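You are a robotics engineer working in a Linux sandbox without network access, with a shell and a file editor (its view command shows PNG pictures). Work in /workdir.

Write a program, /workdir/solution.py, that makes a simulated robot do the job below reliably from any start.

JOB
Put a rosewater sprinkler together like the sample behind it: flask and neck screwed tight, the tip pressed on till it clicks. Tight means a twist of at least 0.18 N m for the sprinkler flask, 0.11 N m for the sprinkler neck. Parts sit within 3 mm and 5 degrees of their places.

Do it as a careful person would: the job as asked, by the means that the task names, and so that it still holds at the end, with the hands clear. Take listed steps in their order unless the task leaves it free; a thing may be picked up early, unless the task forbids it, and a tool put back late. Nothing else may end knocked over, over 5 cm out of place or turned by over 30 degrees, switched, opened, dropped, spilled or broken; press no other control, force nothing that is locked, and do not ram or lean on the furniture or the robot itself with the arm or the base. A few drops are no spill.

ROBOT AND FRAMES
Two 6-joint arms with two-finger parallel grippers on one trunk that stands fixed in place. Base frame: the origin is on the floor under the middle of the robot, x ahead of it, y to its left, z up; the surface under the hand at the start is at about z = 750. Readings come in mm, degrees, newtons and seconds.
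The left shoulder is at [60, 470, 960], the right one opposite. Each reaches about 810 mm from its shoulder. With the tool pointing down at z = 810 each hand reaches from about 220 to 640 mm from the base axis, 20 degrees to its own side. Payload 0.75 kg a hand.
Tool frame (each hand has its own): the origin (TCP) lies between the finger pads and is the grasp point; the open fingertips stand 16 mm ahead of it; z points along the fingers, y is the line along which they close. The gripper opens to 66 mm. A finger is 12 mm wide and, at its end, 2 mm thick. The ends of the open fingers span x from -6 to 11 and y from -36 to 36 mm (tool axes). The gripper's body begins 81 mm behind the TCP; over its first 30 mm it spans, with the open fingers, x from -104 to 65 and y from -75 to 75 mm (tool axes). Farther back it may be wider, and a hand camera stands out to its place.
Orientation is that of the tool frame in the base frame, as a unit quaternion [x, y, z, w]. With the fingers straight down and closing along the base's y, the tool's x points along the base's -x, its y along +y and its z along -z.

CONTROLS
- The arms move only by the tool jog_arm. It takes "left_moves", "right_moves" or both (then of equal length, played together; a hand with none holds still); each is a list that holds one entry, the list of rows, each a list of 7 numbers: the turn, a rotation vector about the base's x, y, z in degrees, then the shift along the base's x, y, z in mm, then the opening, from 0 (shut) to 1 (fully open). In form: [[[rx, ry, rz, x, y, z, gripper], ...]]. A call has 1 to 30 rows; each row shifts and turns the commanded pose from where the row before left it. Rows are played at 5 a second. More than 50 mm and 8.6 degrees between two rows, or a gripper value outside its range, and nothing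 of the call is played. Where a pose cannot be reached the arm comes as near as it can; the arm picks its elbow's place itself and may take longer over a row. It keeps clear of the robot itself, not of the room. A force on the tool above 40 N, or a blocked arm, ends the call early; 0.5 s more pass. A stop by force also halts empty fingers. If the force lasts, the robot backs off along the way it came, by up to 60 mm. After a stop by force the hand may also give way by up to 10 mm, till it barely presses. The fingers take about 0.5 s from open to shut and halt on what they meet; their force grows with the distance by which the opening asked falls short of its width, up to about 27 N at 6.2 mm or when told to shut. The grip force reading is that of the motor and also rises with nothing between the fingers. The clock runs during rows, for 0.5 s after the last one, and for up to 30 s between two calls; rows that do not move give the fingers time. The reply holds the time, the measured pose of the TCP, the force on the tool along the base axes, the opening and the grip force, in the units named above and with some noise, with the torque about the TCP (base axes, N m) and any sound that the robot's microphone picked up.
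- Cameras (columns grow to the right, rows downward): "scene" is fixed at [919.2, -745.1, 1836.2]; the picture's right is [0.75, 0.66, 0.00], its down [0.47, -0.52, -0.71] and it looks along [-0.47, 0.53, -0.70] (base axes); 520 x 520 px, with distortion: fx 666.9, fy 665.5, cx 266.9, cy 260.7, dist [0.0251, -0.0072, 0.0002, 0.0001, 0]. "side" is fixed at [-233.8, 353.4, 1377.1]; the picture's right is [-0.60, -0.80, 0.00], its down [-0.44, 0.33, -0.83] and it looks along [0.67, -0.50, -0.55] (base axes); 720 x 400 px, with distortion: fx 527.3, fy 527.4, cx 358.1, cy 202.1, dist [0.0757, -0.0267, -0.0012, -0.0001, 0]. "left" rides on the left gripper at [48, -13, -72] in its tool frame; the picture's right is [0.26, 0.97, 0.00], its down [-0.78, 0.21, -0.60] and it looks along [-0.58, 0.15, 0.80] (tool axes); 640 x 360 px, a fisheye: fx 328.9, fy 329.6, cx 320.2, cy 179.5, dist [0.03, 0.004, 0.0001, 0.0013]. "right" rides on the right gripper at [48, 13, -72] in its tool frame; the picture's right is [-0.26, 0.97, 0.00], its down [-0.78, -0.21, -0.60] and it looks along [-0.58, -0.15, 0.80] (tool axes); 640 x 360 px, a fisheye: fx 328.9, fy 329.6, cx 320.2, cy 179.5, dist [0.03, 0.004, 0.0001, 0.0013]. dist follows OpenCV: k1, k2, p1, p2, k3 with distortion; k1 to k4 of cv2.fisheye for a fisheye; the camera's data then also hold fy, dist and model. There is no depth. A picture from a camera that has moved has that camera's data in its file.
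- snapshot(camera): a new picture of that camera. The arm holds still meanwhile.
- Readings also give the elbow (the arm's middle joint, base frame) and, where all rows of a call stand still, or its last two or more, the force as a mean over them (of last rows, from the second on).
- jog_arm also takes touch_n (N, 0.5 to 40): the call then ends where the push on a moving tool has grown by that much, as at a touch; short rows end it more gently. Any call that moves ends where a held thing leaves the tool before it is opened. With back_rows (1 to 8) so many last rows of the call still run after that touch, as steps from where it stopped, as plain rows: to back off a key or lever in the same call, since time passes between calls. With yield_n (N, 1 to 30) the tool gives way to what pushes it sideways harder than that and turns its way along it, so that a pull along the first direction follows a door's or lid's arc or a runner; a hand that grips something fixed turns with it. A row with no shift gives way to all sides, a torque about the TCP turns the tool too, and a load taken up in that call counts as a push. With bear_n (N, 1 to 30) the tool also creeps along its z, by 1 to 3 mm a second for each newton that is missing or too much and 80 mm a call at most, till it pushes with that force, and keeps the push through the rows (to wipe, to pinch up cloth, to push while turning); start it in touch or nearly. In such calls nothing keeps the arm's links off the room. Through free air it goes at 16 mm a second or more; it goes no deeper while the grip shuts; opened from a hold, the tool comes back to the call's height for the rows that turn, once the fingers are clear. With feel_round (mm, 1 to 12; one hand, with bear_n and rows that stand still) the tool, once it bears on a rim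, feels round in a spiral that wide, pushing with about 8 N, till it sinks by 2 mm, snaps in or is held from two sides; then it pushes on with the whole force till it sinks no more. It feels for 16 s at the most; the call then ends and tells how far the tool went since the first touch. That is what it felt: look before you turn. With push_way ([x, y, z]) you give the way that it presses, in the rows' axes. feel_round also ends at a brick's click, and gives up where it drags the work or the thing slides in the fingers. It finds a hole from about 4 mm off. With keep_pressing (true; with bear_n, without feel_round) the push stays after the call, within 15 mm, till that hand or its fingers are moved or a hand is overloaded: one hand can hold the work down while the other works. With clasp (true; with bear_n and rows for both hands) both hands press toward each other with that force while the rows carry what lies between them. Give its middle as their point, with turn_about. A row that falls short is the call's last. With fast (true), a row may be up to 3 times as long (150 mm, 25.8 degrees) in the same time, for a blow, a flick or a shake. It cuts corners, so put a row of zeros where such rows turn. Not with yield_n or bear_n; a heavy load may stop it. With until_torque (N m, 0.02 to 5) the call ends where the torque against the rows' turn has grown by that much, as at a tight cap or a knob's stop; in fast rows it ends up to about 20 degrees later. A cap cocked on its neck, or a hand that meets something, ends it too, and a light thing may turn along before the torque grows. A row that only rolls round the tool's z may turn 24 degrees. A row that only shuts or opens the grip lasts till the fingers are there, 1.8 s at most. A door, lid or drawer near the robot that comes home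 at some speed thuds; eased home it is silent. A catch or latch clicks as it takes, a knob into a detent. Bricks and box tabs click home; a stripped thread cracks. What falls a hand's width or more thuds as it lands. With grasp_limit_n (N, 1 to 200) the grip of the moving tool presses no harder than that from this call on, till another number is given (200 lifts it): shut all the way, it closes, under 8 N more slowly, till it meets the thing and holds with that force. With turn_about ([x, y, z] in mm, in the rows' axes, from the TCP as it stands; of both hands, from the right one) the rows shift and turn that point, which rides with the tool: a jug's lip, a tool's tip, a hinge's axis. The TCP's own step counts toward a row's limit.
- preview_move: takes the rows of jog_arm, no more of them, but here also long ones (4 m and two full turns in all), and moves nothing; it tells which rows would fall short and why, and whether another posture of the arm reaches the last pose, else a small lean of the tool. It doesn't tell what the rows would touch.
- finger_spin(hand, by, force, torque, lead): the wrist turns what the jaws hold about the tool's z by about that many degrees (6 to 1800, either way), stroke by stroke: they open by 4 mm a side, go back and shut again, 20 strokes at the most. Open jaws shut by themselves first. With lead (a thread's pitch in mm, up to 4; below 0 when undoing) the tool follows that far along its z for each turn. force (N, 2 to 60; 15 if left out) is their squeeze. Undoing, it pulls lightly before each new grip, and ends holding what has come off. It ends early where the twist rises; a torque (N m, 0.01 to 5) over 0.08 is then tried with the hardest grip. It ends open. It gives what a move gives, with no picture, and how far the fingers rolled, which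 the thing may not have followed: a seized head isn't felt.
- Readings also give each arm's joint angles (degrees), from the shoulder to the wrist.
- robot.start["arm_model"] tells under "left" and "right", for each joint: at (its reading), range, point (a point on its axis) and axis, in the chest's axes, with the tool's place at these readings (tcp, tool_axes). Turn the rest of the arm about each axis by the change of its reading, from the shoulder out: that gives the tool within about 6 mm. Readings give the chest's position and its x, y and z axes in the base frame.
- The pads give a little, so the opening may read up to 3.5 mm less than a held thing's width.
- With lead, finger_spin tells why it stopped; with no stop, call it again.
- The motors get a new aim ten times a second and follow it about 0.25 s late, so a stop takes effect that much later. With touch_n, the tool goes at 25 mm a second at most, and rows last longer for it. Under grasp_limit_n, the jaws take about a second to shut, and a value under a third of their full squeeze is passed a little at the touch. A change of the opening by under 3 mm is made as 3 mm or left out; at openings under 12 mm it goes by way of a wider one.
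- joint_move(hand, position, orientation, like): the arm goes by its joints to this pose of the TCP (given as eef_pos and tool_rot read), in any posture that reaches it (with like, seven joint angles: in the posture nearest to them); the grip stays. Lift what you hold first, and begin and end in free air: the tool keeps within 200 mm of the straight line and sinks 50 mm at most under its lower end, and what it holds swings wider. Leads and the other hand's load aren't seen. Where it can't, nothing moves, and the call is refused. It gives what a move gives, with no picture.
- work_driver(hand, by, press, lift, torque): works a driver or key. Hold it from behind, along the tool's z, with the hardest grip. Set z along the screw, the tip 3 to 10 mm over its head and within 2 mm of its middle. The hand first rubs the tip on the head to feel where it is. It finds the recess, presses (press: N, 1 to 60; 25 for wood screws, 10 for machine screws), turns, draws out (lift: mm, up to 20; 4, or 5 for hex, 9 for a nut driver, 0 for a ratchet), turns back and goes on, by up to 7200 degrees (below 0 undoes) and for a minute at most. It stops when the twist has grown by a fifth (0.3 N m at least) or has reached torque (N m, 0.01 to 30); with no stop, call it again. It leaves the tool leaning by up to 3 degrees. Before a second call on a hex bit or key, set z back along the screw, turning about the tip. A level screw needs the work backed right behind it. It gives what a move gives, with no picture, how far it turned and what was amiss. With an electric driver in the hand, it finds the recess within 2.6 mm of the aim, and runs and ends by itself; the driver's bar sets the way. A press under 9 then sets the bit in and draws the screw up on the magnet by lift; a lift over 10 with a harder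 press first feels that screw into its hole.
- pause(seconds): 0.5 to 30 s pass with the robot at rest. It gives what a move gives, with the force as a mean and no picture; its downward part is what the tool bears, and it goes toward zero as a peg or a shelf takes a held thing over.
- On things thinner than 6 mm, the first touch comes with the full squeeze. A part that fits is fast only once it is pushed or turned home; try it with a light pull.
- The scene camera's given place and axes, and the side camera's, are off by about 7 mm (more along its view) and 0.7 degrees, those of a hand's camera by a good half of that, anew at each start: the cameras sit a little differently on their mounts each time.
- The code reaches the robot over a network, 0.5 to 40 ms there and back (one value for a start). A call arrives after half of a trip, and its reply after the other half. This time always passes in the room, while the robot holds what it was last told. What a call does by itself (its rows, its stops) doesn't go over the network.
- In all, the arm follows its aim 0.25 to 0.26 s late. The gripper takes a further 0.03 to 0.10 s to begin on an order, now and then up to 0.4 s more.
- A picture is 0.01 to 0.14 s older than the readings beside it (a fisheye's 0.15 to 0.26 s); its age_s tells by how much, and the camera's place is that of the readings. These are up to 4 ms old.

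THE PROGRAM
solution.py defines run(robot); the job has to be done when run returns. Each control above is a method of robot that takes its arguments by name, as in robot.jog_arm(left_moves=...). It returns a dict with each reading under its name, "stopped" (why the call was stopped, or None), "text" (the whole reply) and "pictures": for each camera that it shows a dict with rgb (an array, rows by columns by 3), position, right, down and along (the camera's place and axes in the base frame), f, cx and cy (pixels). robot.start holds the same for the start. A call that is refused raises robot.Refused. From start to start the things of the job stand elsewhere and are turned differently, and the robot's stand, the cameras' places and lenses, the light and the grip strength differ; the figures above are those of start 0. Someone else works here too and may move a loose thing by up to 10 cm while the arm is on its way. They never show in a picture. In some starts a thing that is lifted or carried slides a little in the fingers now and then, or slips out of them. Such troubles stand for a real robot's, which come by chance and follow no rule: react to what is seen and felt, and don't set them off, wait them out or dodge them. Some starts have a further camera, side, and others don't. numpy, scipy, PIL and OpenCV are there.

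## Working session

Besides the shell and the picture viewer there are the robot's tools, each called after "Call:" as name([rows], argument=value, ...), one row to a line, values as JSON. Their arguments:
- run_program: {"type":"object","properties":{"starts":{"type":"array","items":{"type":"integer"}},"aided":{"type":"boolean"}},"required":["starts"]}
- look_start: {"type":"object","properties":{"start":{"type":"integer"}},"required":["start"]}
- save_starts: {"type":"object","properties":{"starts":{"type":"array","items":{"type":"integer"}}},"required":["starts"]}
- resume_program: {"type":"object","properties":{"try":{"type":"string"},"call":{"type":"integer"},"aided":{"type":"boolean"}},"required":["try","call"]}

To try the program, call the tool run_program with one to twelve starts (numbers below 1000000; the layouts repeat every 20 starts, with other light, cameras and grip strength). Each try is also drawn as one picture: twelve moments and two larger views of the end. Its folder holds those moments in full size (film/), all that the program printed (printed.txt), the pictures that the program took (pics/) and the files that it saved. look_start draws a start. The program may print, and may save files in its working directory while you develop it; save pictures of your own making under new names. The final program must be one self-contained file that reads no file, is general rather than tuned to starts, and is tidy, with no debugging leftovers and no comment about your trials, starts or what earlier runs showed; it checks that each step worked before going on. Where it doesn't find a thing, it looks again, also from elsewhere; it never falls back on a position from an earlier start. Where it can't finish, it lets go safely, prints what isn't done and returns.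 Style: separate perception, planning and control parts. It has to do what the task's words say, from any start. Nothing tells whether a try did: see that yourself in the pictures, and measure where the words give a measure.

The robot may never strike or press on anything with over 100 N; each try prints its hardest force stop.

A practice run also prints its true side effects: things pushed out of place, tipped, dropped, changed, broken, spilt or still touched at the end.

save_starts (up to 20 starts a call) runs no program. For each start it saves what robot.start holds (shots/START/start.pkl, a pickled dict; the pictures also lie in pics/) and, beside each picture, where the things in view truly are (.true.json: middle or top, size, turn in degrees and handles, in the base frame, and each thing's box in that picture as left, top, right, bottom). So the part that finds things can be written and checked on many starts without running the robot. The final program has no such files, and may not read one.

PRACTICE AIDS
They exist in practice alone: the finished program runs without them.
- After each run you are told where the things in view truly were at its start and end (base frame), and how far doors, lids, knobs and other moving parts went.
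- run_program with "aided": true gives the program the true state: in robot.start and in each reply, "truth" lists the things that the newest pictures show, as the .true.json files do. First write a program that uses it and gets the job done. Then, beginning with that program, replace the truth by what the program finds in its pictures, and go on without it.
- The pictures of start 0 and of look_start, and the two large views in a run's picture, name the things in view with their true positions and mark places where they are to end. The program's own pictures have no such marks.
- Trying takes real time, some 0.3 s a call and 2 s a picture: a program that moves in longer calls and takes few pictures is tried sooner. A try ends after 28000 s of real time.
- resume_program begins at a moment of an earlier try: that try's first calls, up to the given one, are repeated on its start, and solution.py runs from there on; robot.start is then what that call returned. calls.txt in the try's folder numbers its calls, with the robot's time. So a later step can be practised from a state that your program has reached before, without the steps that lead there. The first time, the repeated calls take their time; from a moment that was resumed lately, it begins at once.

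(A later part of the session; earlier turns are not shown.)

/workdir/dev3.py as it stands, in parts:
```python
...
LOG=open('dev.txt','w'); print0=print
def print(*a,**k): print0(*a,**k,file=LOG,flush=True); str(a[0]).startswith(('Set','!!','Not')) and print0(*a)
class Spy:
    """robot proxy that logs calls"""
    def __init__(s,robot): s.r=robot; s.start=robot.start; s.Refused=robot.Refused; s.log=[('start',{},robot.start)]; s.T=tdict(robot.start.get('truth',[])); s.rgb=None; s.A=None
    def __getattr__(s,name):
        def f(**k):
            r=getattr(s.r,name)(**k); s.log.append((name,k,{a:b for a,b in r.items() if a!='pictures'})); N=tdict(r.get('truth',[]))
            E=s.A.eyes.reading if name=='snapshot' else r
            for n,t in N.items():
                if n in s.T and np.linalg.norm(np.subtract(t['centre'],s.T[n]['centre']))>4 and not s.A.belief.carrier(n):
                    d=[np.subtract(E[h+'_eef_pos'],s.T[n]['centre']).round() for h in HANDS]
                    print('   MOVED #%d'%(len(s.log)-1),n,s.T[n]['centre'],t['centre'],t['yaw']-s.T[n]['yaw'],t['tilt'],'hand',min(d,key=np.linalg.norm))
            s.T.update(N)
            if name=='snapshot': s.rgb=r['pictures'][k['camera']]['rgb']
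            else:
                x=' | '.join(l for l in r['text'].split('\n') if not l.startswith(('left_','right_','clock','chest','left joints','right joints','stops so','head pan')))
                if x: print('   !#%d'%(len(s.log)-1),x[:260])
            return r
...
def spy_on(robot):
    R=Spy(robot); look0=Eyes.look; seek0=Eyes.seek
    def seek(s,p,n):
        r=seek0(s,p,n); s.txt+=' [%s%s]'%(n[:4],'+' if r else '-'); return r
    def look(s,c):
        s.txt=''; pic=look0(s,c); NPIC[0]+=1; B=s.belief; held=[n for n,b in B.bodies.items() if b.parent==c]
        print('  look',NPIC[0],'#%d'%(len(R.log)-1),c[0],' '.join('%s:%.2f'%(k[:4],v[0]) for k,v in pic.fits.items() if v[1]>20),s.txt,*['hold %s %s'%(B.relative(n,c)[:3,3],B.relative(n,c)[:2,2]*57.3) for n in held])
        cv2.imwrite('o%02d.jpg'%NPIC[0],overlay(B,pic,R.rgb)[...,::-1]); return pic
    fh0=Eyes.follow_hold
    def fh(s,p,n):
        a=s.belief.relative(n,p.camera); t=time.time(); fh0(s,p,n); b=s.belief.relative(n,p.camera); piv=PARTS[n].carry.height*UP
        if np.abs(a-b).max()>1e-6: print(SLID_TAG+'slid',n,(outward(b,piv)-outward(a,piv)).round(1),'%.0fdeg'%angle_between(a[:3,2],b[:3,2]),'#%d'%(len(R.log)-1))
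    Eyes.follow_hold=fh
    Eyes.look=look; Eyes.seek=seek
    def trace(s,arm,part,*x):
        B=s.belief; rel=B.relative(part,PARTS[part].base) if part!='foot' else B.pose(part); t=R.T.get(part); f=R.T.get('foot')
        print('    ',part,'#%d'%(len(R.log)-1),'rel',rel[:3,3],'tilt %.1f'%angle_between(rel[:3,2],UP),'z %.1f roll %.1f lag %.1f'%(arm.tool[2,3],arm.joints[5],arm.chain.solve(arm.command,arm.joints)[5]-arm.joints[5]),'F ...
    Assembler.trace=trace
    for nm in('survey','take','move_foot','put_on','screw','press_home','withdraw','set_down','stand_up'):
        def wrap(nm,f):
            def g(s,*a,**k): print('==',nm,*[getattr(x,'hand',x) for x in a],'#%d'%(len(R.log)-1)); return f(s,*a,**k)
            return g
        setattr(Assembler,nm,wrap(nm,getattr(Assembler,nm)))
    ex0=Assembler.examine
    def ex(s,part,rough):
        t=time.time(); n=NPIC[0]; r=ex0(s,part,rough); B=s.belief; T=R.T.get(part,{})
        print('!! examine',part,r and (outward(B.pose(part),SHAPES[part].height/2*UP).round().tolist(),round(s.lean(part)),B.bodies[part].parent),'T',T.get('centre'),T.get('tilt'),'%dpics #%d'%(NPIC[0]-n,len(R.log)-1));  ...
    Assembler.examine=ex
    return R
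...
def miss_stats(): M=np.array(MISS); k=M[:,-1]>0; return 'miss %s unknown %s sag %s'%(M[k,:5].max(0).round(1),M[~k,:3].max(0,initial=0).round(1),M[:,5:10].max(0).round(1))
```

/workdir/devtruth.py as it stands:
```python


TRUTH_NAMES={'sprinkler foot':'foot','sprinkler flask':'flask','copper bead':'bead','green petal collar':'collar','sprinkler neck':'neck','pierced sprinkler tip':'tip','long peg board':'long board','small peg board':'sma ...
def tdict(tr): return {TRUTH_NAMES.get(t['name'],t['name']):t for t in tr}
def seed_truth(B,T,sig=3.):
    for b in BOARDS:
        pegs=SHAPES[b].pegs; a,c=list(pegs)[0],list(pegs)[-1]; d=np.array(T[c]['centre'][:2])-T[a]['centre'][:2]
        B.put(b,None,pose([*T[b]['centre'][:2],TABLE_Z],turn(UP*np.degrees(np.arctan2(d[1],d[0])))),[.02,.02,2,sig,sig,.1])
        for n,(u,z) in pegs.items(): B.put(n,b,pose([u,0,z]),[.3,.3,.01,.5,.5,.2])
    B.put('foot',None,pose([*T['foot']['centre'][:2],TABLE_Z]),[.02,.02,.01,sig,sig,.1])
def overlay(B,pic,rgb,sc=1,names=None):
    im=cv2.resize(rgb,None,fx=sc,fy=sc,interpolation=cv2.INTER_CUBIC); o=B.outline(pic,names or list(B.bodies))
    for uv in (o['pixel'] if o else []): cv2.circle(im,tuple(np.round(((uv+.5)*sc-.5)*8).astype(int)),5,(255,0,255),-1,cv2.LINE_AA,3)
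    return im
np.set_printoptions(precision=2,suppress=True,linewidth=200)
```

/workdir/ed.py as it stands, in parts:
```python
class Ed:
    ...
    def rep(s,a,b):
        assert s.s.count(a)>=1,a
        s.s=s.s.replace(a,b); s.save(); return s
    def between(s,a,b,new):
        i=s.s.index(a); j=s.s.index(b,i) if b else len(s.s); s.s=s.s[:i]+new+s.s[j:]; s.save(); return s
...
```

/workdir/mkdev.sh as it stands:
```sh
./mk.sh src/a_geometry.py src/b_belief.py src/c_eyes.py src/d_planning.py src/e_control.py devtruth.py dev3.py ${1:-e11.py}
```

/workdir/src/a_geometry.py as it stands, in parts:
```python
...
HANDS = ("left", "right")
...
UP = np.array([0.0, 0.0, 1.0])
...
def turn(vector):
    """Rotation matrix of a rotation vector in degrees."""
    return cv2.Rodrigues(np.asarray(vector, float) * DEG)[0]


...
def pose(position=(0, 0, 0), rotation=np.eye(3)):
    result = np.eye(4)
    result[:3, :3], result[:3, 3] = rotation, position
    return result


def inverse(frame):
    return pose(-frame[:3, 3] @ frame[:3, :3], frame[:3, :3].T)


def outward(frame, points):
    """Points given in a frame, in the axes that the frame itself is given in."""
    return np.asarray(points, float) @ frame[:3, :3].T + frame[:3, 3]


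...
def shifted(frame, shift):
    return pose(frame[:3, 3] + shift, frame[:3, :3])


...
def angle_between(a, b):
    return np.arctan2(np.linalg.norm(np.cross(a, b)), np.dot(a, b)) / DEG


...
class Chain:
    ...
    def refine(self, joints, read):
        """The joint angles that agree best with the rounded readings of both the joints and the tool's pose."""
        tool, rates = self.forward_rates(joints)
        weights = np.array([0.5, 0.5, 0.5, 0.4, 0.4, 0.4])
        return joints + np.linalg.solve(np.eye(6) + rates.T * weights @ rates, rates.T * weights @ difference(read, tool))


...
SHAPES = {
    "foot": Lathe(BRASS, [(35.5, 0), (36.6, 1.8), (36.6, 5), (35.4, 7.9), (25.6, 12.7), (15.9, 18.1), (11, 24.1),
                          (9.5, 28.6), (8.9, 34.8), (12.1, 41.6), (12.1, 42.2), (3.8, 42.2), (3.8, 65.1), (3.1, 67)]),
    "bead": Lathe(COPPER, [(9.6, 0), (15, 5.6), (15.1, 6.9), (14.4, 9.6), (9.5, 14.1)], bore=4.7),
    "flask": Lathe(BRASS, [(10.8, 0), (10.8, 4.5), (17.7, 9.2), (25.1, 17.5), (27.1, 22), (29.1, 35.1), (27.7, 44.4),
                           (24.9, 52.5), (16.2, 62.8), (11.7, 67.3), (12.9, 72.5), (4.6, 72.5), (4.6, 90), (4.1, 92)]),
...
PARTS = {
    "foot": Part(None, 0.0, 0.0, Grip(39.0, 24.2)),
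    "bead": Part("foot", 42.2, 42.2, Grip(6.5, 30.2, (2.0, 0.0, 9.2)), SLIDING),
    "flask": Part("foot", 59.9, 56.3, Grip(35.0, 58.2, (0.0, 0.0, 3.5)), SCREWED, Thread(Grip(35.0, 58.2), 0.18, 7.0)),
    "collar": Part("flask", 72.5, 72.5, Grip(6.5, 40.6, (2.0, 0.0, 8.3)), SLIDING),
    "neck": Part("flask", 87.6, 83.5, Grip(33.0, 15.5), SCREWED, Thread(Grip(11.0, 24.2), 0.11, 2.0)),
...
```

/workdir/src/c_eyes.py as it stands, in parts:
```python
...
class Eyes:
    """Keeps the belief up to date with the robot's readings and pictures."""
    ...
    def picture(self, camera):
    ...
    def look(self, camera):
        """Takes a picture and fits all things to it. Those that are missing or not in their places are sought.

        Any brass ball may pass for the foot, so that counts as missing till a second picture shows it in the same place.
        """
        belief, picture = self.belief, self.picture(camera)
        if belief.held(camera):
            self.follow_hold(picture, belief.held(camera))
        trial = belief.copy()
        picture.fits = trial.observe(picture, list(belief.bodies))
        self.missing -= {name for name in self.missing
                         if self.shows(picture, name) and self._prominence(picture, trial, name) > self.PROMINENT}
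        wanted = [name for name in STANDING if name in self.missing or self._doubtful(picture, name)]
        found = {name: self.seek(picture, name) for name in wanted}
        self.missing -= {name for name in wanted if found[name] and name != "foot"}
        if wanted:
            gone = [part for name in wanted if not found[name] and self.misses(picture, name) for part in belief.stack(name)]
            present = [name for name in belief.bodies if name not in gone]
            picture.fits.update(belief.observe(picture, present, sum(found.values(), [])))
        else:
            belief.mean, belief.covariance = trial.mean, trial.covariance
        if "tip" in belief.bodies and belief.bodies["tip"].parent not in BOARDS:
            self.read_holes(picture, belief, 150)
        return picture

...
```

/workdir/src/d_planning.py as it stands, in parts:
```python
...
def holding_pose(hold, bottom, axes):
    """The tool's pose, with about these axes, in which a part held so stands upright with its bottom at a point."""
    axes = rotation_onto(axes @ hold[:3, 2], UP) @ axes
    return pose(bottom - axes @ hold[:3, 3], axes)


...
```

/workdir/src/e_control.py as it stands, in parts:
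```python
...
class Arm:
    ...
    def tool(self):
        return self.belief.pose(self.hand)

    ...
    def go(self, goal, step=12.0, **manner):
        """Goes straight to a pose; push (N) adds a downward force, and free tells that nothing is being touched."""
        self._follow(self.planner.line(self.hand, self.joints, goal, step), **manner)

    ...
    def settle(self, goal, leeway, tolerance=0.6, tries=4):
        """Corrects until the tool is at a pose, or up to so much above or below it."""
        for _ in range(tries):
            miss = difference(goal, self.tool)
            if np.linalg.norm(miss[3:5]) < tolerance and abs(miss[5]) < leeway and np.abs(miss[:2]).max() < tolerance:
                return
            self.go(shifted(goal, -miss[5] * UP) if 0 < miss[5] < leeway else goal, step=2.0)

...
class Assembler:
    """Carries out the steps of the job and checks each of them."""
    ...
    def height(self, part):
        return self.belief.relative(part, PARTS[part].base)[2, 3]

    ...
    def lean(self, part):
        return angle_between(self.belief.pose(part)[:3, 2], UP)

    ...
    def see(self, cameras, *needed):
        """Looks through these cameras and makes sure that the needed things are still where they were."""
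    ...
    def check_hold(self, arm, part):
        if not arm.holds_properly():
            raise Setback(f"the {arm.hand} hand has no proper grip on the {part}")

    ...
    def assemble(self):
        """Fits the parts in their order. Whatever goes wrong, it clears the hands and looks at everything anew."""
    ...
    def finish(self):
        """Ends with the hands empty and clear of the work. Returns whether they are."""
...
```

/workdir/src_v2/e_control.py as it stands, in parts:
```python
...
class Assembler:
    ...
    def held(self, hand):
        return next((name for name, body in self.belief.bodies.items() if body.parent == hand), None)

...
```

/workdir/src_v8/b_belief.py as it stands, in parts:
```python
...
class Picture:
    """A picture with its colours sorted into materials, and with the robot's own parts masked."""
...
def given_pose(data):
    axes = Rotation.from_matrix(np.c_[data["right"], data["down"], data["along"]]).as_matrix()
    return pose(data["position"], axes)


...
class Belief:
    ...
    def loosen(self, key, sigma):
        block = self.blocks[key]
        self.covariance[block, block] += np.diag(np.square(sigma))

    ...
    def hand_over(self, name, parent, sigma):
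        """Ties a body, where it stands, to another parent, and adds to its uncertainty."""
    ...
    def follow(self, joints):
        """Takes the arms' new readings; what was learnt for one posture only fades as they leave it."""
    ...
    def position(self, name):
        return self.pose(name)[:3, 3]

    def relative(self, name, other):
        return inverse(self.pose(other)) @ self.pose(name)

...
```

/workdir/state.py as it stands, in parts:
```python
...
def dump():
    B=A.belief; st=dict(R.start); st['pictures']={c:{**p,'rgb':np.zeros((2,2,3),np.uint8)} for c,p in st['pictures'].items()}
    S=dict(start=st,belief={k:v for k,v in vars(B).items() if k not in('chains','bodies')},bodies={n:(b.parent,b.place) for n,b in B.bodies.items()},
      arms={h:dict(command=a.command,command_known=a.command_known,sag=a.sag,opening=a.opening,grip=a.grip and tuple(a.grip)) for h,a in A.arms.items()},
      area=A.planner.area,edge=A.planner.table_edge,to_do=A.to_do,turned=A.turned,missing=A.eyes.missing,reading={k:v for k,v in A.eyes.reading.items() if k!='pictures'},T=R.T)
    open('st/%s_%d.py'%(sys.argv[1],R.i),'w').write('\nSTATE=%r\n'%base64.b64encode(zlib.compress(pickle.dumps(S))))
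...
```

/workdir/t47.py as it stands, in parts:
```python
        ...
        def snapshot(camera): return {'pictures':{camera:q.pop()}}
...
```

```bash
cd /workdir && grep -n "\.look(\|\.picture(\|def look\|def picture" src/*.py dev3.py restore.py t4[5-9].py t5*.py e2[4-9].py; sed -n 140,390p src/c_eyes.py
```

```text
src/c_eyes.py:93:    def picture(self, camera):
src/c_eyes.py:102:    def look(self, camera):
src/c_eyes.py:107:        belief, picture = self.belief, self.picture(camera)
src/c_eyes.py:178:        picture = self.picture("scene")
src/d_planning.py:434:    def lookout(self, hand, point):
src/e_control.py:193:        pictures = [eyes.look(camera) for camera in cameras]
src/e_control.py:234:    def look_from(self, arm, views):
src/e_control.py:238:            pictures.append(self.eyes.look(arm.hand))
src/e_control.py:423:        def look(loosen=True):
dev3.py:29:    def look(s,c):
t46.py:25:        p=E.look(cam); pics.append(p)
t47.py:28:        p=E.look(cam); p.rgb=dd['rgb']; pics.append(p)
t51.py:4:def look(n,gap):
t51.py:9:    E.moved.clear(); p=E.look(cam); h=B.held(cam)
e24.py:6:    def look(s,c):
e25.py:5:    def look(s,c):
e25.py:14:        A.see=lambda cams,*n: [E.look(c) for c in cams]
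e25.py:42:            A.park(hand); E.picture('scene'); E.picture(hand); T=R.T['tip']; print('!! T',T['centre'],T['tilt'])
e25.py:50:                    if v is not None: arm.travel(v); pics.append(E.look(hand)); tags.append((d,tilt,offset)); break
e26.py:5:    def look(s,c):
        if clear:
            belief.swivel("tip", middle, leans[scores.argmax()])
        return clear

    def shows(self, picture, name):
        """Whether a picture clearly shows a thing in its place."""
        fit, count = picture.fits.get(name, (0.0, 0))
        return count >= self.FEWEST_POINTS and fit > self.GOOD_FIT

    def misses(self, picture, name):
        """Whether a picture should have shown a thing and did not. The collar's glints blur it from afar."""
        fit, count = picture.fits.get(name, (0.0, 0))
        return count >= self.FEWEST_POINTS * (2 if name == "collar" else 1) and fit < self.MISFIT

    def gone(self, name, pictures):
        """Whether a thing is clearly missing in one of some pictures and shows in none."""
        return any(self.misses(picture, name) for picture in pictures) and self.unconfirmed(name, pictures)

    def unconfirmed(self, name, pictures):
        """Whether the place of a thing is in view in some pictures and none of them clearly shows it."""
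        in_view = any(picture.fits.get(name, (0.0, 0))[1] >= self.FEWEST_POINTS for picture in pictures)
        return in_view and not any(self.shows(picture, name) for picture in pictures)

    def _doubtful(self, picture, name):
        body = self.belief.bodies.get(name)
        return body is not None and body.parent is None and any(self.misses(picture, part) for part in self.belief.stack(name))

    def refit(self, pictures):
        """Uses pictures once more, now that everything in them is roughly known."""
        belief, joints = self.belief, dict(self.belief.joints)
        belief.forget_certainty()
        for picture in pictures:
            belief.follow(picture.joints)
            belief.observe(picture, list(belief.bodies))
        belief.follow(joints)

    def table_edge(self, inside):
        """How near to the robot the table reaches: the first line across it, seen from a place known to be on it."""
        picture = self.picture("scene")
        fits = self.belief.observe(picture, list(self.belief.bodies))
        if max(fits[name][0] for name in BOARDS) < self.GOOD_FIT:
            return inside
        xs = np.arange(inside, inside - 200, -2.0)
        points = np.array([[[x, y, TABLE_Z] for y in range(-380, 381, 10)] for x in xs])
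        colours = picture.sample(picture.colour, picture.lens.project(inward(self.belief.camera_frame(picture)[0], points)))
        change = np.linalg.norm(np.median(colours[6:] - colours[:-6], axis=1), axis=1)
        return xs[np.argmax(change > 2.2) + 3]

    # ---------------------------------------------------------------- parts in the fingers

    def follow_hold(self, picture, part):
        """A part may slide or turn in the fingers: this moves it to where it fits its hand's picture far better."""
        belief, shape, hand = self.belief, SHAPES[part], picture.camera
        tool, hold, bare = belief.pose(hand), belief.relative(part, hand), picture.unmasked()
        camera, down = inverse(tool) @ belief.camera_frame(picture)[0], unit(-tool[2, :3] * [1, 0, 1])
        pivot = outward(hold, PARTS[part].carry.height * UP)

        def likelihood(shifts, place):
            aside = np.linalg.norm(shifts - np.maximum(shifts @ down, 0)[..., None] * down, axis=-1)
            return 1 / (1 + (aside / 7) ** 2) / (1 + (angle_between(place[:3, 2], hold[:3, 2]) / 40) ** 2)

        def refined(start):
            fit, place = self._held_fit(picture, part, start)
            return fit * likelihood(outward(place, PARTS[part].carry.height * UP) - pivot, place), place

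        shifts = np.array(list(product(range(-9, 10), [0], range(-3, 15))), float)
        angles, rough = np.arange(-3, 4) * np.clip(330 / shape.height, 4, 10), []
        for sideways, forward in product([0] if part == "neck" else angles, angles):
            place = pose(pivot, turn([sideways, forward, 0])) @ shifted(hold, -pivot)
            pair = probes(shape, place, camera[:3, 3], 1 / picture.lens.focal[0], 0.2)
            scores = bare.contrast(camera, *(points + shifts[:, None] for points in pair), shape.material)[0].mean(1)
            scores *= likelihood(shifts, place)
            rough.append((scores.max(), shifted(place, shifts[scores.argmax()])))
        rough.sort(key=lambda entry: -entry[0])
        score, place = max((refined(start) for _, start in rough[:10]), key=lambda entry: entry[0])
        present = refined(hold)[0]
        if score > max(1.4 * present, present + 0.05):
            belief.put(part, hand, place, self.SLID)

    def hold_from_gap(self, hand):
        """A part that was caught as it slipped hangs, at the lowest, by its highest place that is as wide as the fingers' gap."""
        belief, part = self.belief, self.belief.held(hand)
        shape, axes = SHAPES[part], belief.relative(part, hand)[:3, :3]
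        height = max(z for r, z in shape.profile if r >= min(self.reading[hand + "_finger_gap"] / 2, shape.radius))
        belief.put(part, hand, pose(self.PAD - height * axes[:, 2], axes), self.SLID)

    def _held_fit(self, picture, part, start):
        """Fits a held part to its hand's picture. Returns how well it fits, and the hold that it comes to."""
        trial = self.belief.copy()
        trial.put(part, picture.camera, start, self.SLID)
        trial.observe(picture, [part])
        return self._edge_fit(picture, trial, part), trial.relative(part, picture.camera)

    @staticmethod
    def _edge_fit(picture, belief, part):
        """How well a part's outline fits a picture; the edges around a hole that is in view add to it."""
        outline, shape = belief.outline(picture, [part]), SHAPES[part]
        if len(outline["kind"]) < 3:
            return 0.0
        misses, quality = picture.match(outline, np.full(len(outline["kind"]), Belief.SPREADS[-1]))
        kinds = [(outline["name"] == part) & (outline["kind"] == kind)
                 for kind in ((LIMB, CREASE) if shape.bore or shape.socket else (LIMB,))]
        return sum((quality * (np.abs(misses) < 1.2))[mine].sum() / max(mine.sum(), 1) for mine in kinds)

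    # ---------------------------------------------------------------- things that stand on the table

    def _stand(self, belief, name, frame):
        """Starts a thing anew, roughly at a pose on the table; a new board comes with its parts."""
        new = name not in belief.bodies
        belief.put(name, None, frame, (0.02, 0.02, 10.0 if name in BOARDS else 0.01, 40.0, 40.0, 0.1))
        if new and name in BOARDS:
            for part, (along, height) in SHAPES[name].pegs.items():
                belief.put(part, name, pose([along, 0, height]), self.ON_PEG)

    def _sighting(self, picture, name, frame):
        """Fits a thing and all on it, starting from a pose; the part that stands out least gives the score."""
        trial = self.belief.copy()
        self._stand(trial, name, frame)
        fit, count = trial.observe(picture, trial.stack(name))[name]
        camera = trial.camera_frame(picture)[0]
        score = min(self._prominence(picture, trial, part) for part in trial.stack(name) if part != "collar")
        if fit < self.GOOD_FIT or count < self.FEWEST_POINTS or not self._plausible(picture, trial, name):
            score = 0.0
        pins = [(name, point, picture.lens.project(inward(camera, outward(trial.pose(name), point))))
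                for point in ([[60, 0, 10], [-60, 0, 10]] if name in BOARDS else [[0, 0, 10]])]
        return Sighting(score, frame, pins)

    @staticmethod
    def _prominence(picture, belief, name):
        """How clearly a body's material ends at its outline, from 0 to 1; 0 where too little of it is in view."""
        camera, shape = belief.camera_frame(picture)[0], SHAPES[name]
        inner, outer = probes(shape, belief.pose(name), camera[:3, 3], 1 / picture.lens.focal[0])
        contrast, shown = picture.contrast(camera, inner, outer, shape.material)
        return contrast.sum() / max(shown.sum(), 0.75 * len(shown))

    def _plausible(self, picture, belief, name):
        """A foot stands on the bare table, and the sample's is the one that has a bead on it from the start."""
        if name not in ("foot", "sample"):
            return True
        camera, frame = belief.camera_frame(picture)[0], belief.pose(name)
        outer = probes(SHAPES["foot"], frame, camera[:3, 3], 1 / picture.lens.focal[0])[1]
        if picture.material_at(camera, outer[None], FELT)[0].mean() > 0.1 and name in self.missing:
            return False
        return "bead" in belief.stack(name) or self._bears_bead(picture, belief, name) == (name == "sample")

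    @staticmethod
    def _bears_bead(picture, belief, name):
        """Whether a foot has a bead on it, as the sample's has; None where the picture does not tell."""
        ring = outward(shifted(belief.pose(name), PARTS["bead"].home * UP), SHAPES["bead"].heart * [1.5, 1.5, 1])
        camera = belief.camera_frame(picture)[0]
        copper, shown = picture.material_at(camera, ring[None], COPPER)
        brass = picture.material_at(camera, ring[None], BRASS)[0]
        return bool((copper > brass + 0.1).mean() > 0.2) if shown.all() else None

    def seek(self, picture, name):
        """Searches a picture for a thing on the table and starts it anew where it is found. Returns its pins."""
        belief, known = self.belief, name in self.belief.bodies
        place = belief.position(name) if known else None
        bounds = self.WORK_AREA if name in self.missing else (place - self.FARTHEST_MOVE, place + self.FARTHEST_MOVE)
        stances = [pose(rotation=turn(UP * angle)) for angle in range(0, 360, 10 if name in BOARDS else 360)]
        frames = candidates([(picture, belief.camera_frame(picture)[0])], SHAPES[name], stances, spots_between(*bounds), 6)
        best = max((self._sighting(picture, name, frame) for frame in frames), key=lambda sighting: sighting.score, default=None)
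        if best is None or best.score < self.PROMINENT:
            return []
        if known:
            shift = np.linalg.norm(best.frame[:3, 3] - place)
            doubt = np.sqrt(np.trace(belief.doubt(name, picture.camera, place)))
            if shift < max(3 * doubt, 5):
                self.missing.discard(name)
            if doubt > 5 and shift < 3 * doubt:
                return best.pins
            if shift > 5:
                self.moved.add(name)
        self._stand(belief, name, best.frame)
        return best.pins

    # ---------------------------------------------------------------- parts that have gone astray

    @staticmethod
    def _unexplained(belief, pictures):
        """Views, as pictures with their cameras' poses, in which all the known parts are masked."""
        trial, views = belief.copy(), []
        for picture in pictures:
            trial.follow(picture.joints)
            trial.observe(picture, list(trial.bodies))
            camera = trial.camera_frame(picture)[0]
            known = [(SHAPES[name], trial.pose(name)) for name in trial.bodies if name not in BOARDS]
            views.append((picture.without(camera, known), camera))
        return views

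    def glimpse(self, part, pictures):
        """Rough poses, the likeliest first, at which a lost part may stand or lie: on the ground, or on the work."""
        belief, shape = self.belief, SHAPES[part]
        spots = spots_between(*self.WORK_AREA)
        spots[:, 2] = belief.ground(spots)
        base = PARTS[part].base
        if base in belief.stack("foot"):
            heights = np.arange(PARTS[part].loose, SHAPES[base].height + 3, 3.0)
            spots = np.vstack([spots, outward(belief.pose(base), heights[:, None] * UP)])
        stances = [resting(shape, axis) for axis in directions((0, 90), 1200 / max(shape.height, 30))]
        if self.first_survey:
            spots = spots[filling(self._unexplained(*self.first_survey), shape, stances[0], spots)[0] < 0.25]
        return candidates(self._unexplained(belief, pictures), shape, stances, spots, 3, slack=2.0)

    def pin_down(self, part, rough, pictures):
        """Fits a lost part, near a rough pose but turned in any way, to some near pictures. Returns whether it is there."""
        belief, shape = self.belief, SHAPES[part]
        skin, step = outward(rough, shape.skin), max(2.5, shape.radius / 6)
        spots = np.array(list(product(*(np.arange(low - 12, high + 12, step) for low, high in zip(skin.min(0), skin.max(0))))))
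        apart = 14 if part == "neck" else 22.5
        rotations = [rotation_onto(UP, axis) for axis in directions(np.arange(0, 91 if shape.bore else 170, apart), apart)]
        stances = [pose(-rotation @ shape.heart.mean(0), rotation) for rotation in rotations]
        starts = candidates(self._unexplained(belief, pictures), shape, stances, spots, 10, slack=1.0)
        trials = [self._trial(part, start, pictures) for start in starts]
        score, frame = max(trials, key=lambda trial: trial[0], default=(0.0, None))
        if score > self.PROMINENT * self.GOOD_FIT:
            self._lodge(part, frame)
        return part in belief.bodies

    def _lodge(self, part, frame):
        """Starts a found part anew: on its base, its peg or the ground where it stands on one of them, else just as it was seen."""
        belief, base = self.belief, PARTS[part].base
        board = next(name for name in BOARDS if part in SHAPES[name].pegs)
        along, height = SHAPES[board].pegs[part]
        rests = [(board, [along, 0, height], self.ON_PEG), (None, [*frame[:2, 3], belief.ground(frame[:3, 3])], self.ON_GROUND)]
        if base in belief.stack("foot"):
            rests += [(base, height * UP, self.ON_PEG) for height in (PARTS[part].loose, PARTS[part].home)]
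        misses = [np.linalg.norm(outward(belief.pose(parent), point) - frame[:3, 3]) for parent, point, _ in rests]
        parent, point, sigma = rests[np.argmin(misses)]
        if min(misses) < 4 and angle_between(frame[:3, 2], UP) < 10:
            belief.put(part, parent, pose(point), sigma)
        else:
            belief.put(part, None, frame, (3.0, 3.0, 0.01, 1.5, 1.5, 1.5))

    def _trial(self, part, frame, pictures):
        """Fits a part to pictures, starting from a pose. Returns how well it fits without sinking into the ground, and its pose."""
        for _ in range(2):
            trial, scores = self.belief.copy(), []
            trial.put(part, None, frame, self.ASTRAY)
            for picture in pictures:
                trial.follow(picture.joints)
                trial.observe(picture, list(trial.bodies))
                holes = part == "tip" and self.read_holes(picture, trial, 220)
                scores.append((self._edge_fit(picture, trial, part) + 0.5 * holes) * self._prominence(picture, trial, part))
            frame = trial.pose(part)
        points = outward(frame, SHAPES[part].rings)
        sunk = max(0.0, trial.ground(points).min() - points[..., 2].min())
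        return np.mean(scores) / (1 + (sunk / 5) ** 2), frame
```

```bash
cd /workdir && cp -r src src_v9 && python - <<'E'
from ed import Ed
e=Ed('src/c_eyes.py')
e.between('    def picture(self, camera):','        if belief.held(camera):','''    def pictures(self, cameras):
        """Takes pictures, all at one moment, since a soft arm creeps on."""
        belief, joints = self.belief, dict(self.belief.joints)
        shots = {camera: self.robot.snapshot(camera=camera)["pictures"][camera] for camera in cameras}
        for hand in shots.keys() & HANDS:
            joints[hand] = belief.chains[hand].refine(joints[hand], given_pose(shots[hand]) @ inverse(belief.mounts[hand]))
        belief.follow(joints)
        gaps = {hand: self.reading[hand + "_finger_gap"] for hand in HANDS}
        return [Picture(camera, data, joints, gaps) for camera, data in shots.items()]

    def look(self, cameras):
        return [self.study(picture) for picture in self.pictures(cameras)]

    def study(self, picture):
        """Fits all things to a picture. Those that are missing or not in their places are sought.

        Any brass ball may pass for the foot, so that counts as missing till a second picture shows it in the same place.
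        """
        belief, camera = self.belief, picture.camera
''')
e.rep('picture = self.picture("scene")','picture, = self.pictures(["scene"])')
e=Ed('src/e_control.py')
e.rep('pictures = [eyes.look(camera) for camera in cameras]','pictures = eyes.look(cameras)')
e.rep('pictures.append(self.eyes.look(arm.hand))','pictures += self.eyes.look([arm.hand])')
e=Ed('dev3.py')
e.rep("s.rgb=None;","s.rgb={};")
e.rep("s.rgb=r['pictures'][k['camera']]['rgb']","s.rgb[k['camera']]=r['pictures'][k['camera']]['rgb']")
e.rep("look0=Eyes.look;","look0=Eyes.study;")
e.rep("""    def look(s,c):
        s.txt=''; pic=look0(s,c);""","""    def look(s,p):
        s.txt=''; c=p.camera; pic=look0(s,p);""")
e.rep("overlay(B,pic,R.rgb)","overlay(B,pic,R.rgb[c])")
e.rep("Eyes.look=look;","Eyes.study=look;")
E
cat ed.py; sed -n 88,116p src/c_eyes.py; cat e24.py
```

```text
class Ed:
    def __init__(s,p): s.p='/workdir/'+p; s.s=open(s.p).read()
    def rep(s,a,b):
        assert s.s.count(a)>=1,a
        s.s=s.s.replace(a,b); s.save(); return s
    def between(s,a,b,new):
        i=s.s.index(a); j=s.s.index(b,i) if b else len(s.s); s.s=s.s[:i]+new+s.s[j:]; s.save(); return s
    def save(s): open(s.p,'w').write(s.s)
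    def note(self, reply):
        self.reading = reply
        self.belief.follow({hand: chain.refine(chain.from_reading(reply[hand + "_joint angles"]), read_pose(reply, hand))
                            for hand, chain in self.belief.chains.items()})

    def pictures(self, cameras):
        """Takes pictures, all at one moment, since a soft arm creeps on."""
        belief, joints = self.belief, dict(self.belief.joints)
        shots = {camera: self.robot.snapshot(camera=camera)["pictures"][camera] for camera in cameras}
        for hand in shots.keys() & HANDS:
            joints[hand] = belief.chains[hand].refine(joints[hand], given_pose(shots[hand]) @ inverse(belief.mounts[hand]))
        belief.follow(joints)
        gaps = {hand: self.reading[hand + "_finger_gap"] for hand in HANDS}
        return [Picture(camera, data, joints, gaps) for camera, data in shots.items()]

    def look(self, cameras):
        return [self.study(picture) for picture in self.pictures(cameras)]

    def study(self, picture):
        """Fits all things to a picture. Those that are missing or not in their places are sought.

        Any brass ball may pass for the foot, so that counts as missing till a second picture shows it in the same place.
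        """
        belief, camera = self.belief, picture.camera
        if belief.held(camera):
            self.follow_hold(picture, belief.held(camera))
        trial = belief.copy()
        picture.fits = trial.observe(picture, list(belief.bodies))
        self.missing -= {name for name in self.missing
import random
def run(robot):
    """drop test: drops parts on purpose to practise the recovery"""
    R=spy_on(robot); A=R.A=Assembler(R); t=time.time(); rng=np.random.default_rng(int(abs(robot.start['left_eef_pos'][0])*10)); B=A.belief
    rec=[]; look1=Eyes.look
    def look(s,c):
        p=look1(s,c); p.rgb=R.rgb; return p
    Eyes.look=look
    def slim(p): q=copy(p); q.colour=q.materials=q.masked=None; return vars(q)
    g0=Eyes.glimpse; p0=Eyes.pin_down
    def state(s): return {k:v for k,v in vars(s.belief.copy()).items() if k not in('chains','bodies')},{n:(b.parent,b.place) for n,b in s.belief.bodies.items()}
    def keep(pics): return [dict(camera=p.camera,joints=p.joints,gaps=p.gaps,rgb=p.rgb) for p in pics]
    def glimpse(s,part,pics):
        t=time.time(); st=state(s); r=g0(s,part,pics); rec.append(('glimpse',part,st,keep(pics),R.T[part])); print('  glimpse',part,[(f[:3,3].round(),f[:3,2].round(1)) for f in r],'T',R.T[part]['centre'],R.T[part]['tilt'],'%.0fs'%(time.time()-t)); return r
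    def pin(s,part,rough,pics):
        t=time.time(); st=state(s); r=p0(s,part,rough,pics); rec.append(('pin',part,st,keep(pics),R.T[part],rough)); print('  pin',part,r,r and (outward(B.pose(part),SHAPES[part].height/2*UP),angle_between(B.pose(part)[:3,2],UP)),'T',R.T[part]['centre'],R.T[part]['tilt'],'%.0fs'%(time.time()-t)); return r
    Eyes.glimpse=glimpse; Eyes.pin_down=pin
    dropped=set(); travel0=Arm.travel
    def travel(s,goal,load=None):
        part=B.held(s.hand)
        if part in DROP and part not in dropped:
            dropped.add(part); path=s.planner.route(s.hand,goal,s.read('finger_gap'),load)
            k=int(np.clip(rng.uniform(.25,1.15)*len(path),1,len(path)-1)); s._follow(path[:k]); s.opening=1.; p=B.position(part); s._follow(path[k:],rest=2)
            print('!! dropped',part,'from',(p-B.position('foot')).round()); raise Setback('dropped '+part)
        travel0(s,goal,load)
    Arm.travel=travel
    try: A.MOST_SETBACKS=16; A.assemble(); A.finish(); print('!! left:',A.to_do,'%.0fs'%(time.time()-t))
    except Exception: print('!!',traceback.format_exc())
    finally: pickle.dump(R.log,open('log.pkl','wb')); pickle.dump(rec,open('rec.pkl','wb'))
DROP=['tip']
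```

```bash
cd /workdir && cat > e31.py <<'E'
def run(robot):
    """put_on trials with a hidden offset"""
    R=spy_on(robot); A=R.A=Assembler(R); t=time.time(); B=A.belief; rng=np.random.default_rng(5)
    put0=Assembler.put_on
    def put_on(self,arm,part):
        cameras=put0(self,arm,part)
        if part not in TEST: return cameras
        belief=B; base,rest=PARTS[part].base,PARTS[part].loose; entry=SHAPES[base].height
        belief.hand_over(part,arm.hand,self.IN_HAND); axes=arm.tool[:3,:3]; off=np.zeros(3)
        def over(height): return holding_pose(belief.relative(part,arm.hand),outward(belief.pose(base),height*UP)+off,axes)
        def look(loosen=True):
            self.check_hold(arm,part)
            if loosen: belief.loosen(part,self.IN_HAND); belief.loosen('foot',self.NUDGED)
            self.see(cameras,part,'foot'); self.trace(arm,part)
        def rel(): return belief.relative(part,base)[:3,3]
        def relw(): return (belief.position(part)-belief.position(base))
        for size in SIZES:
            arm.go(shifted(arm.tool,(entry+16-self.height(part))*UP),step=3,free=False,rest=2); look()
            off=size*turn(UP*rng.uniform(0,360))[:,0]
            arm.go(over(entry+7),step=2,rest=2); look(False)
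            arm.settle(over(entry+3.5),2.2); a=relw()
            arm.go(over(entry-4),step=1.5,free=False,rest=1); b=relw(); W=[]
            for k in range(6):
                if self.height(part)<entry-2.5: break
                arm.go(shifted(over(entry-3),1.6*turn(UP*120*k+UP*60*(k//3))[:,0]),step=1,free=False,rest=1); W.append(relw().round(1).tolist())
            if self.height(part)<entry-2.5: arm.go(over(rest-1),step=2,free=False,rest=1)
            c=relw(); h0=belief.relative(part,arm.hand); look(); T=R.T[part]
            print('!! try',part,'off',off[:2].round(1),'settled',a.round(1),'down',b.round(1),'wig',len(W),W,'end %.1f look %.1f'%(c[2]-rest,self.height(part)-rest),'turned %.1f'%angle_between(h0[:3,2],belief.relative(part,arm.hand)[:3,2]),'lean %.1f T%d'%(self.lean(part),T['tilt']))
        arm.go(shifted(arm.tool,(entry+16-self.height(part))*UP),step=3,free=False,rest=2); look()
        if part==TEST[-1]: raise KeyboardInterrupt
        return put0(self,arm,part)
    Assembler.put_on=put_on
    try: A.assemble(); A.finish(); print('!! left:',A.to_do,'%.0fs'%(time.time()-t),miss_stats())
    except KeyboardInterrupt: pass
    finally: pickle.dump(R.log,open('log.pkl','wb'))
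SLID_TAG='!! '
TEST=['flask','neck']; SIZES=[0,1,1,1.5,1.5,2,2,2.5]
E
sed -i "s/str(a\[0\]).startswith(('Set','!!','Not')) and print0(\*a)/str(a[0]).startswith(('Set','!! left','!! BUG','Not')) and print0(*a)/" dev3.py; ./mkdev.sh e31.py
```

```text
(no output)
```

Call:
run_program(starts=[8,15], aided=true)

```text
start 8: the program ran to its end; ended at 1162 s after 719 calls; force stops 0; side effects: sp neck is still touched; picture: runs/073_start8/film.png
truly, at the start (base frame, mm): sprinkler foot middle [569.0, 9.0, 783.0], turned 86.0 degrees; copper bead middle [518.0, -178.0, 777.0], turned 128.0 degrees; green petal collar middle [447.0, 102.0, 775.0], turned 95.0 degrees; sprinkler flask middle [440.0, 192.0, 808.0], turned 95.0 degrees; sprinkler neck middle [555.0, -225.0, 811.0], turned 128.0 degrees; pierced sprinkler tip middle [480.0, -131.0, 776.0], turned 128.0 degrees; small peg board middle [443.0, 147.0, 764.0], turned -85.0 degrees; long peg board middle [518.0, -178.0, 764.0], turned -52.0 degrees; water jug middle [500.0, -450.0, 855.0], turned -70.0 degrees; sample sign middle [676.0, 41.0, 769.0], turned -82.0 degrees; sample sprinkler middle [736.0, 165.0, 879.0], turned 76.0 degrees
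truly, at the end (base frame, mm): sprinkler foot middle [399.0, -75.0, 783.0], turned 63.0 degrees; copper bead middle [400.0, -75.0, 799.0], turned -163.0 degrees; green petal collar middle [400.0, -74.0, 883.0], turned 65.0 degrees; sprinkler flask middle [399.0, -75.0, 852.0], turned 11.0 degrees; sprinkler neck middle [403.0, -77.0, 963.0], turned 58.0 degrees; pierced sprinkler tip middle [480.0, -131.0, 776.0], turned 128.0 degrees; long peg board middle [517.0, -178.0, 764.0], turned -52.0 degrees; small peg board middle [443.0, 147.0, 764.0], turned -85.0 degrees; sample sign middle [676.0, 41.0, 769.0], turned -82.0 degrees; water jug middle [500.0, -450.0, 855.0], turned -70.0 degrees; sample sprinkler middle [736.0, 165.0, 879.0], turned 76.0 degrees
Setback: the left arm was stopped: stopped in row 6 (left hand): the held thing left the tool; the commanded pose is now the measured one.

start 15: the program ran to its end; ended at 887 s after 587 calls; force stops 0; side effects: sp neck is still touched; picture: runs/073_start15/film.png
truly, at the start (base frame, mm): sprinkler foot middle [445.0, 125.0, 783.0], turned 104.0 degrees; copper bead middle [400.0, -35.0, 777.0], turned 109.0 degrees; green petal collar middle [371.0, 241.0, 775.0], turned 100.0 degrees; sprinkler flask middle [355.0, 330.0, 808.0], turned 100.0 degrees; sprinkler neck middle [420.0, -92.0, 811.0], turned 109.0 degrees; pierced sprinkler tip middle [381.0, 21.0, 776.0], turned 109.0 degrees; long peg board middle [400.0, -35.0, 764.0], turned -71.0 degrees; water jug middle [400.0, -300.0, 855.0], turned -70.0 degrees; small peg board middle [363.0, 286.0, 764.0], turned -80.0 degrees; sample sign middle [533.0, 271.0, 769.0], turned -72.0 degrees; sample sprinkler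 middle [630.0, 226.0, 879.0], turned 110.0 degrees
truly, at the end (base frame, mm): sprinkler foot middle [299.0, 145.0, 783.0], turned 118.0 degrees; copper bead middle [299.0, 145.0, 799.0], turned 97.0 degrees; green petal collar middle [298.0, 145.0, 883.0], turned 83.0 degrees; sprinkler flask middle [299.0, 145.0, 852.0], turned 63.0 degrees; sprinkler neck middle [301.0, 141.0, 965.0], turned 115.0 degrees; pierced sprinkler tip middle [380.0, 23.0, 776.0], turned 109.0 degrees; small peg board middle [362.0, 286.0, 764.0], turned -79.0 degrees; long peg board middle [399.0, -34.0, 764.0], turned -71.0 degrees; sample sign middle [533.0, 271.0, 769.0], turned -72.0 degrees; sample sprinkler middle [630.0, 226.0, 879.0], turned 110.0 degrees; water jug middle [400.0, -300.0, 855.0], turned -70.0 degrees
```

```bash
cd /workdir && for s in 8 15; do grep -E '^(!! try|Set|== put_on)' runs/073_start$s/dev.txt | cut -c1-330; done
```

```text
== put_on right bead #70
== put_on left flask #112
!! try flask off [ 0. -0.] settled [-0.1 -0.4 70.5] down [ 2.  -0.6 68.2] wig 6 [[2.2, -0.2, 67.7], [-0.1, 0.4, 65.4], [-0.3, -1.3, 68.0], [1.5, 0.6, 65.7], [1.5, 0.5, 65.6], [0.4, -1.3, 67.6]] end 7.7 look 8.9 turned 1.3 lean 1.7 T2
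!! try flask off [ 0.4 -0.9] settled [ 0.4 -0.3 72.3] down [ 1.  -1.7 66.5] wig 6 [[1.6, -1.9, 66.5], [1.8, -1.2, 66.5], [1.4, -2.2, 66.4], [1.9, -1.1, 66.3], [0.0, -2.2, 66.3], [0.5, -2.8, 66.3]] end 6.4 look 6.9 turned 0.2 lean 0.3 T0
!! try flask off [-1.  -0.1] settled [-1.  -0.3 69.2] down [-0.1  0.5 64.6] wig 2 [[0.6, 0.1, 66.4], [-0.5, 1.1, 63.1]] end 2.5 look 3.2 turned 0.0 lean 0.5 T0
!! try flask off [-0.3  1.5] settled [-0.2  1.6 71.1] down [-0.5 -0.3 66. ] wig 6 [[1.6, 1.4, 65.6], [1.1, 2.0, 65.4], [-1.1, 0.2, 65.3], [-0.9, -0.2, 65.2], [-1.6, 1.2, 64.7], [-0.2, 0.0, 65.4]] end 5.5 look 5.8 turned 0.4 lean 0.5 T1
!! try flask off [1.4 0.5] settled [ 1.7  0.3 70.9] down [ 1.  -0.7 65. ] wig 6 [[3.4, 1.0, 65.0], [3.3, 1.2, 64.9], [0.6, -0.5, 65.0], [3.0, 1.1, 64.8], [0.7, -0.1, 65.2], [2.4, -0.3, 64.7]] end 4.8 look 6.2 turned 0.2 lean 0.3 T1
!! try flask off [-1.5  1.3] settled [-1.1  1.  70.6] down [-0.9  0.6 65.9] wig 2 [[-0.3, 1.1, 64.6], [-0.9, 1.9, 62.8]] end 1.3 look 1.8 turned 1.2 lean 1.4 T2
!! try flask off [-1.7  1.1] settled [-1.8  1.2 70.7] down [-1.1  0.7 66.3] wig 2 [[0.4, -0.3, 65.9], [-0.7, 1.7, 61.4]] end 0.3 look 0.9 turned 1.2 lean 1.7 T1
!! try flask off [2.4 0.7] settled [ 2.3  0.4 69.3] down [ 2.9  0.3 66.2] wig 6 [[3.1, 0.5, 66.3], [3.1, 1.2, 66.3], [3.2, 0.8, 66.3], [3.1, 0.7, 66.3], [2.8, 0.8, 66.3], [3.1, 0.7, 66.2]] end 6.3 look 7.2 turned 0.3 lean 0.2 T2
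== put_on left flask #262
Setback: the left arm was stopped: stopped in row 6 (left hand): the held thing left the tool; the commanded pose is now the measured one.
== put_on left collar #453
== put_on right neck #586
!! try neck off [0. 0.] settled [-0.2 -0.6 95. ] down [-0.7  0.  88. ] wig 0 [] end 0.3 look 0.7 turned 0.1 lean 0.1 T0
!! try neck off [ 1. -0.] settled [ 0.4 -0.5 95. ] down [ 0.4 -0.  91.9] wig 3 [[0.7, 0.8, 92.0], [-0.2, 0.7, 89.7], [-0.6, -0.2, 88.4]] end 0.8 look 0.6 turned 0.1 lean 0.1 T0
!! try neck off [-0.6 -0.8] settled [-1.2 -0.6 94.8] down [-0.9 -0.3 88.8] wig 0 [] end 0.5 look 0.4 turned 0.3 lean 0.0 T0
!! try neck off [0.1 1.5] settled [-0.2  1.5 94.9] down [ 0.2  0.8 88.9] wig 0 [] end 1.4 look 0.9 turned 0.2 lean 0.4 T0
!! try neck off [-1.4  0.6] settled [-1.6  0.6 94.5] down [-1.   0.5 91.9] wig 3 [[-0.9, 0.1, 91.0], [-0.7, 0.6, 90.9], [-1.0, -0.4, 89.5]] end 1.9 look 1.8 turned 0.1 lean 0.2 T0
!! try neck off [ 2.  -0.3] settled [ 1.4 -0.5 96.4] down [ 3.   0.9 92.4] wig 6 [[2.9, 0.9, 92.5], [2.8, 0.8, 92.5], [1.9, -0.5, 92.8], [3.2, 1.4, 92.7], [1.1, -0.0, 92.7], [1.0, -0.1, 92.3]] end 4.7 look 4.7 turned 3.0 lean 2.7 T3
!! try neck off [ 1.6 -1.2] settled [ 0.8 -1.9 95.2] down [ 2.  -1.  92.6] wig 6 [[2.3, -0.9, 92.7], [2.3, -0.9, 92.7], [2.0, -1.2, 92.6], [2.5, -0.3, 92.7], [2.2, -0.5, 92.7], [1.5, -1.4, 92.8]] end 5.2 look 5.1 turned 1.1 lean 0.7 T1
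!! try neck off [ 1.4 -2.1] settled [ 1.3 -2.1 95. ] down [ 1.7 -0.7 92.7] wig 6 [[2.6, -0.2, 92.6], [2.5, -0.2, 92.6], [1.9, -2.0, 92.6], [2.4, -0.3, 92.7], [1.5, -1.0, 92.6], [2.5, -2.7, 92.8]] end 5.2 look 5.1 turned 1.7 lean 1.5 T2
== put_on left bead #66
== put_on left flask #104
!! try flask off [ 0. -0.] settled [ 0.1  0.3 70. ] down [ 0.5  0.6 63. ] wig 0 [] end 0.3 look 0.2 turned 0.7 lean 0.6 T0
!! try flask off [ 0.4 -0.9] settled [ 0.5 -0.5 70.6] down [ 1.7 -1.9 67.1] wig 6 [[2.6, -2.7, 67.2], [1.8, -2.3, 67.5], [1.9, -3.1, 67.2], [2.9, -3.9, 67.0], [2.0, -3.4, 66.9], [2.1, -3.4, 66.9]] end 7.0 look 7.2 turned 1.3 lean 1.2 T2
!! try flask off [-1.  -0.1] settled [-1.3  0.  71.1] down [ 0.2 -1.3 67.2] wig 6 [[0.5, -2.0, 67.4], [-0.1, -1.5, 67.3], [-0.1, -1.7, 67.2], [0.5, -2.1, 67.2], [0.3, -2.2, 67.2], [0.4, -2.2, 67.3]] end 7.4 look 7.4 turned 1.8 lean 1.6 T3
!! try flask off [-0.3  1.5] settled [-0.4  1.5 70.8] down [ 0.2  0.9 67.2] wig 2 [[0.9, 0.8, 65.4], [0.4, 0.9, 64.4]] end 0.1 look 0.2 turned 0.4 lean 0.8 T0
!! try flask off [1.4 0.5] settled [ 1.   0.5 71. ] down [ 1.2  0.8 62.2] wig 0 [] end 0.2 look 0.2 turned 0.7 lean 0.6 T0
!! try flask off [-1.5  1.3] settled [-1.4  1.2 70.2] down [-0.5  0.4 67.2] wig 6 [[-0.5, 0.5, 67.3], [-0.5, 0.4, 67.3], [-0.6, 0.3, 67.3], [-0.3, -0.2, 67.3], [-0.3, -0.3, 67.3], [-0.3, -0.5, 67.1]] end 7.2 look 7.5 turned 1.9 lean 1.8 T3
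!! try flask off [-1.7  1.1] settled [-1.8  1.5 70.9] down [-0.4  0.1 67.2] wig 4 [[0.2, -0.4, 67.2], [0.2, -0.6, 67.2], [0.9, -0.8, 66.6], [0.7, 0.7, 64.1]] end 0.2 look 0.1 turned 0.6 lean 0.8 T0
!! try flask off [2.4 0.7] settled [ 1.9  1.1 70.8] down [ 1.6  0.3 62.2] wig 0 [] end 0.4 look 0.3 turned 0.3 lean 0.3 T1
== put_on left flask #243
== put_on left collar #404
== put_on left neck #447
!! try neck off [0. 0.] settled [ 0.1 -0.5 95.7] down [ 1.7 -2.4 92. ] wig 3 [[1.6, -2.3, 92.0], [-0.2, 0.5, 92.5], [1.2, -0.3, 87.9]] end 0.4 look 0.4 turned 0.4 lean 0.3 T0
!! try neck off [ 1. -0.] settled [ 1.2 -0.2 97. ] down [ 3.4 -2.5 91.6] wig 3 [[3.3, -2.6, 91.7], [-0.3, 1.3, 92.5], [1.0, -0.3, 89.4]] end 0.3 look 0.1 turned 0.6 lean 0.4 T0
!! try neck off [-0.6 -0.8] settled [-0.8 -1.2 95.9] down [ 0.7 -2.7 91.7] wig 6 [[1.3, -3.0, 91.7], [-1.1, -0.4, 92.3], [0.4, -3.2, 91.9], [0.9, -1.1, 91.7], [0.0, 0.7, 89.9], [1.3, -0.9, 88.0]] end 0.1 look -0.0 turned 0.3 lean 0.2 T0
!! try neck off [0.1 1.5] settled [-0.4  1.8 94.7] down [ 0.6  1.1 87.8] wig 0 [] end 0.2 look 0.0 turned 0.1 lean 0.1 T0
!! try neck off [-1.4  0.6] settled [-1.5  0.5 95.4] down [-0.1 -1.5 92.4] wig 6 [[-0.5, -0.8, 92.1], [-1.6, 0.5, 92.4], [-0.7, -1.1, 92.4], [0.1, -1.8, 92.1], [-0.7, -1.3, 92.3], [-0.3, -1.6, 92.2]] end 4.6 look 4.4 turned 2.2 lean 1.7 T3
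!! try neck off [ 2.  -0.3] settled [ 1.7 -0.3 96. ] down [ 4.1 -2.7 91.3] wig 3 [[4.2, -2.6, 91.4], [1.0, 0.2, 92.2], [1.1, 0.3, 87.7]] end 0.1 look 0.1 turned 0.6 lean 0.5 T0
!! try neck off [ 1.6 -1.2] settled [ 1.6 -1.3 94. ] down [ 3.6 -4.  91.8] wig 3 [[3.5, -3.9, 91.8], [1.1, -0.6, 91.3], [1.5, -0.4, 88.3]] end 0.7 look -0.1 turned 1.3 lean 1.0 T1
!! try neck off [ 1.4 -2.1] settled [ 0.5 -2.  93.8] down [ 2.4 -4.4 91.7] wig 3 [[3.3, -4.3, 92.0], [1.5, -2.0, 92.0], [2.3, -2.2, 89.2]] end 0.9 look 1.1 turned 1.3 lean 1.3 T6
```

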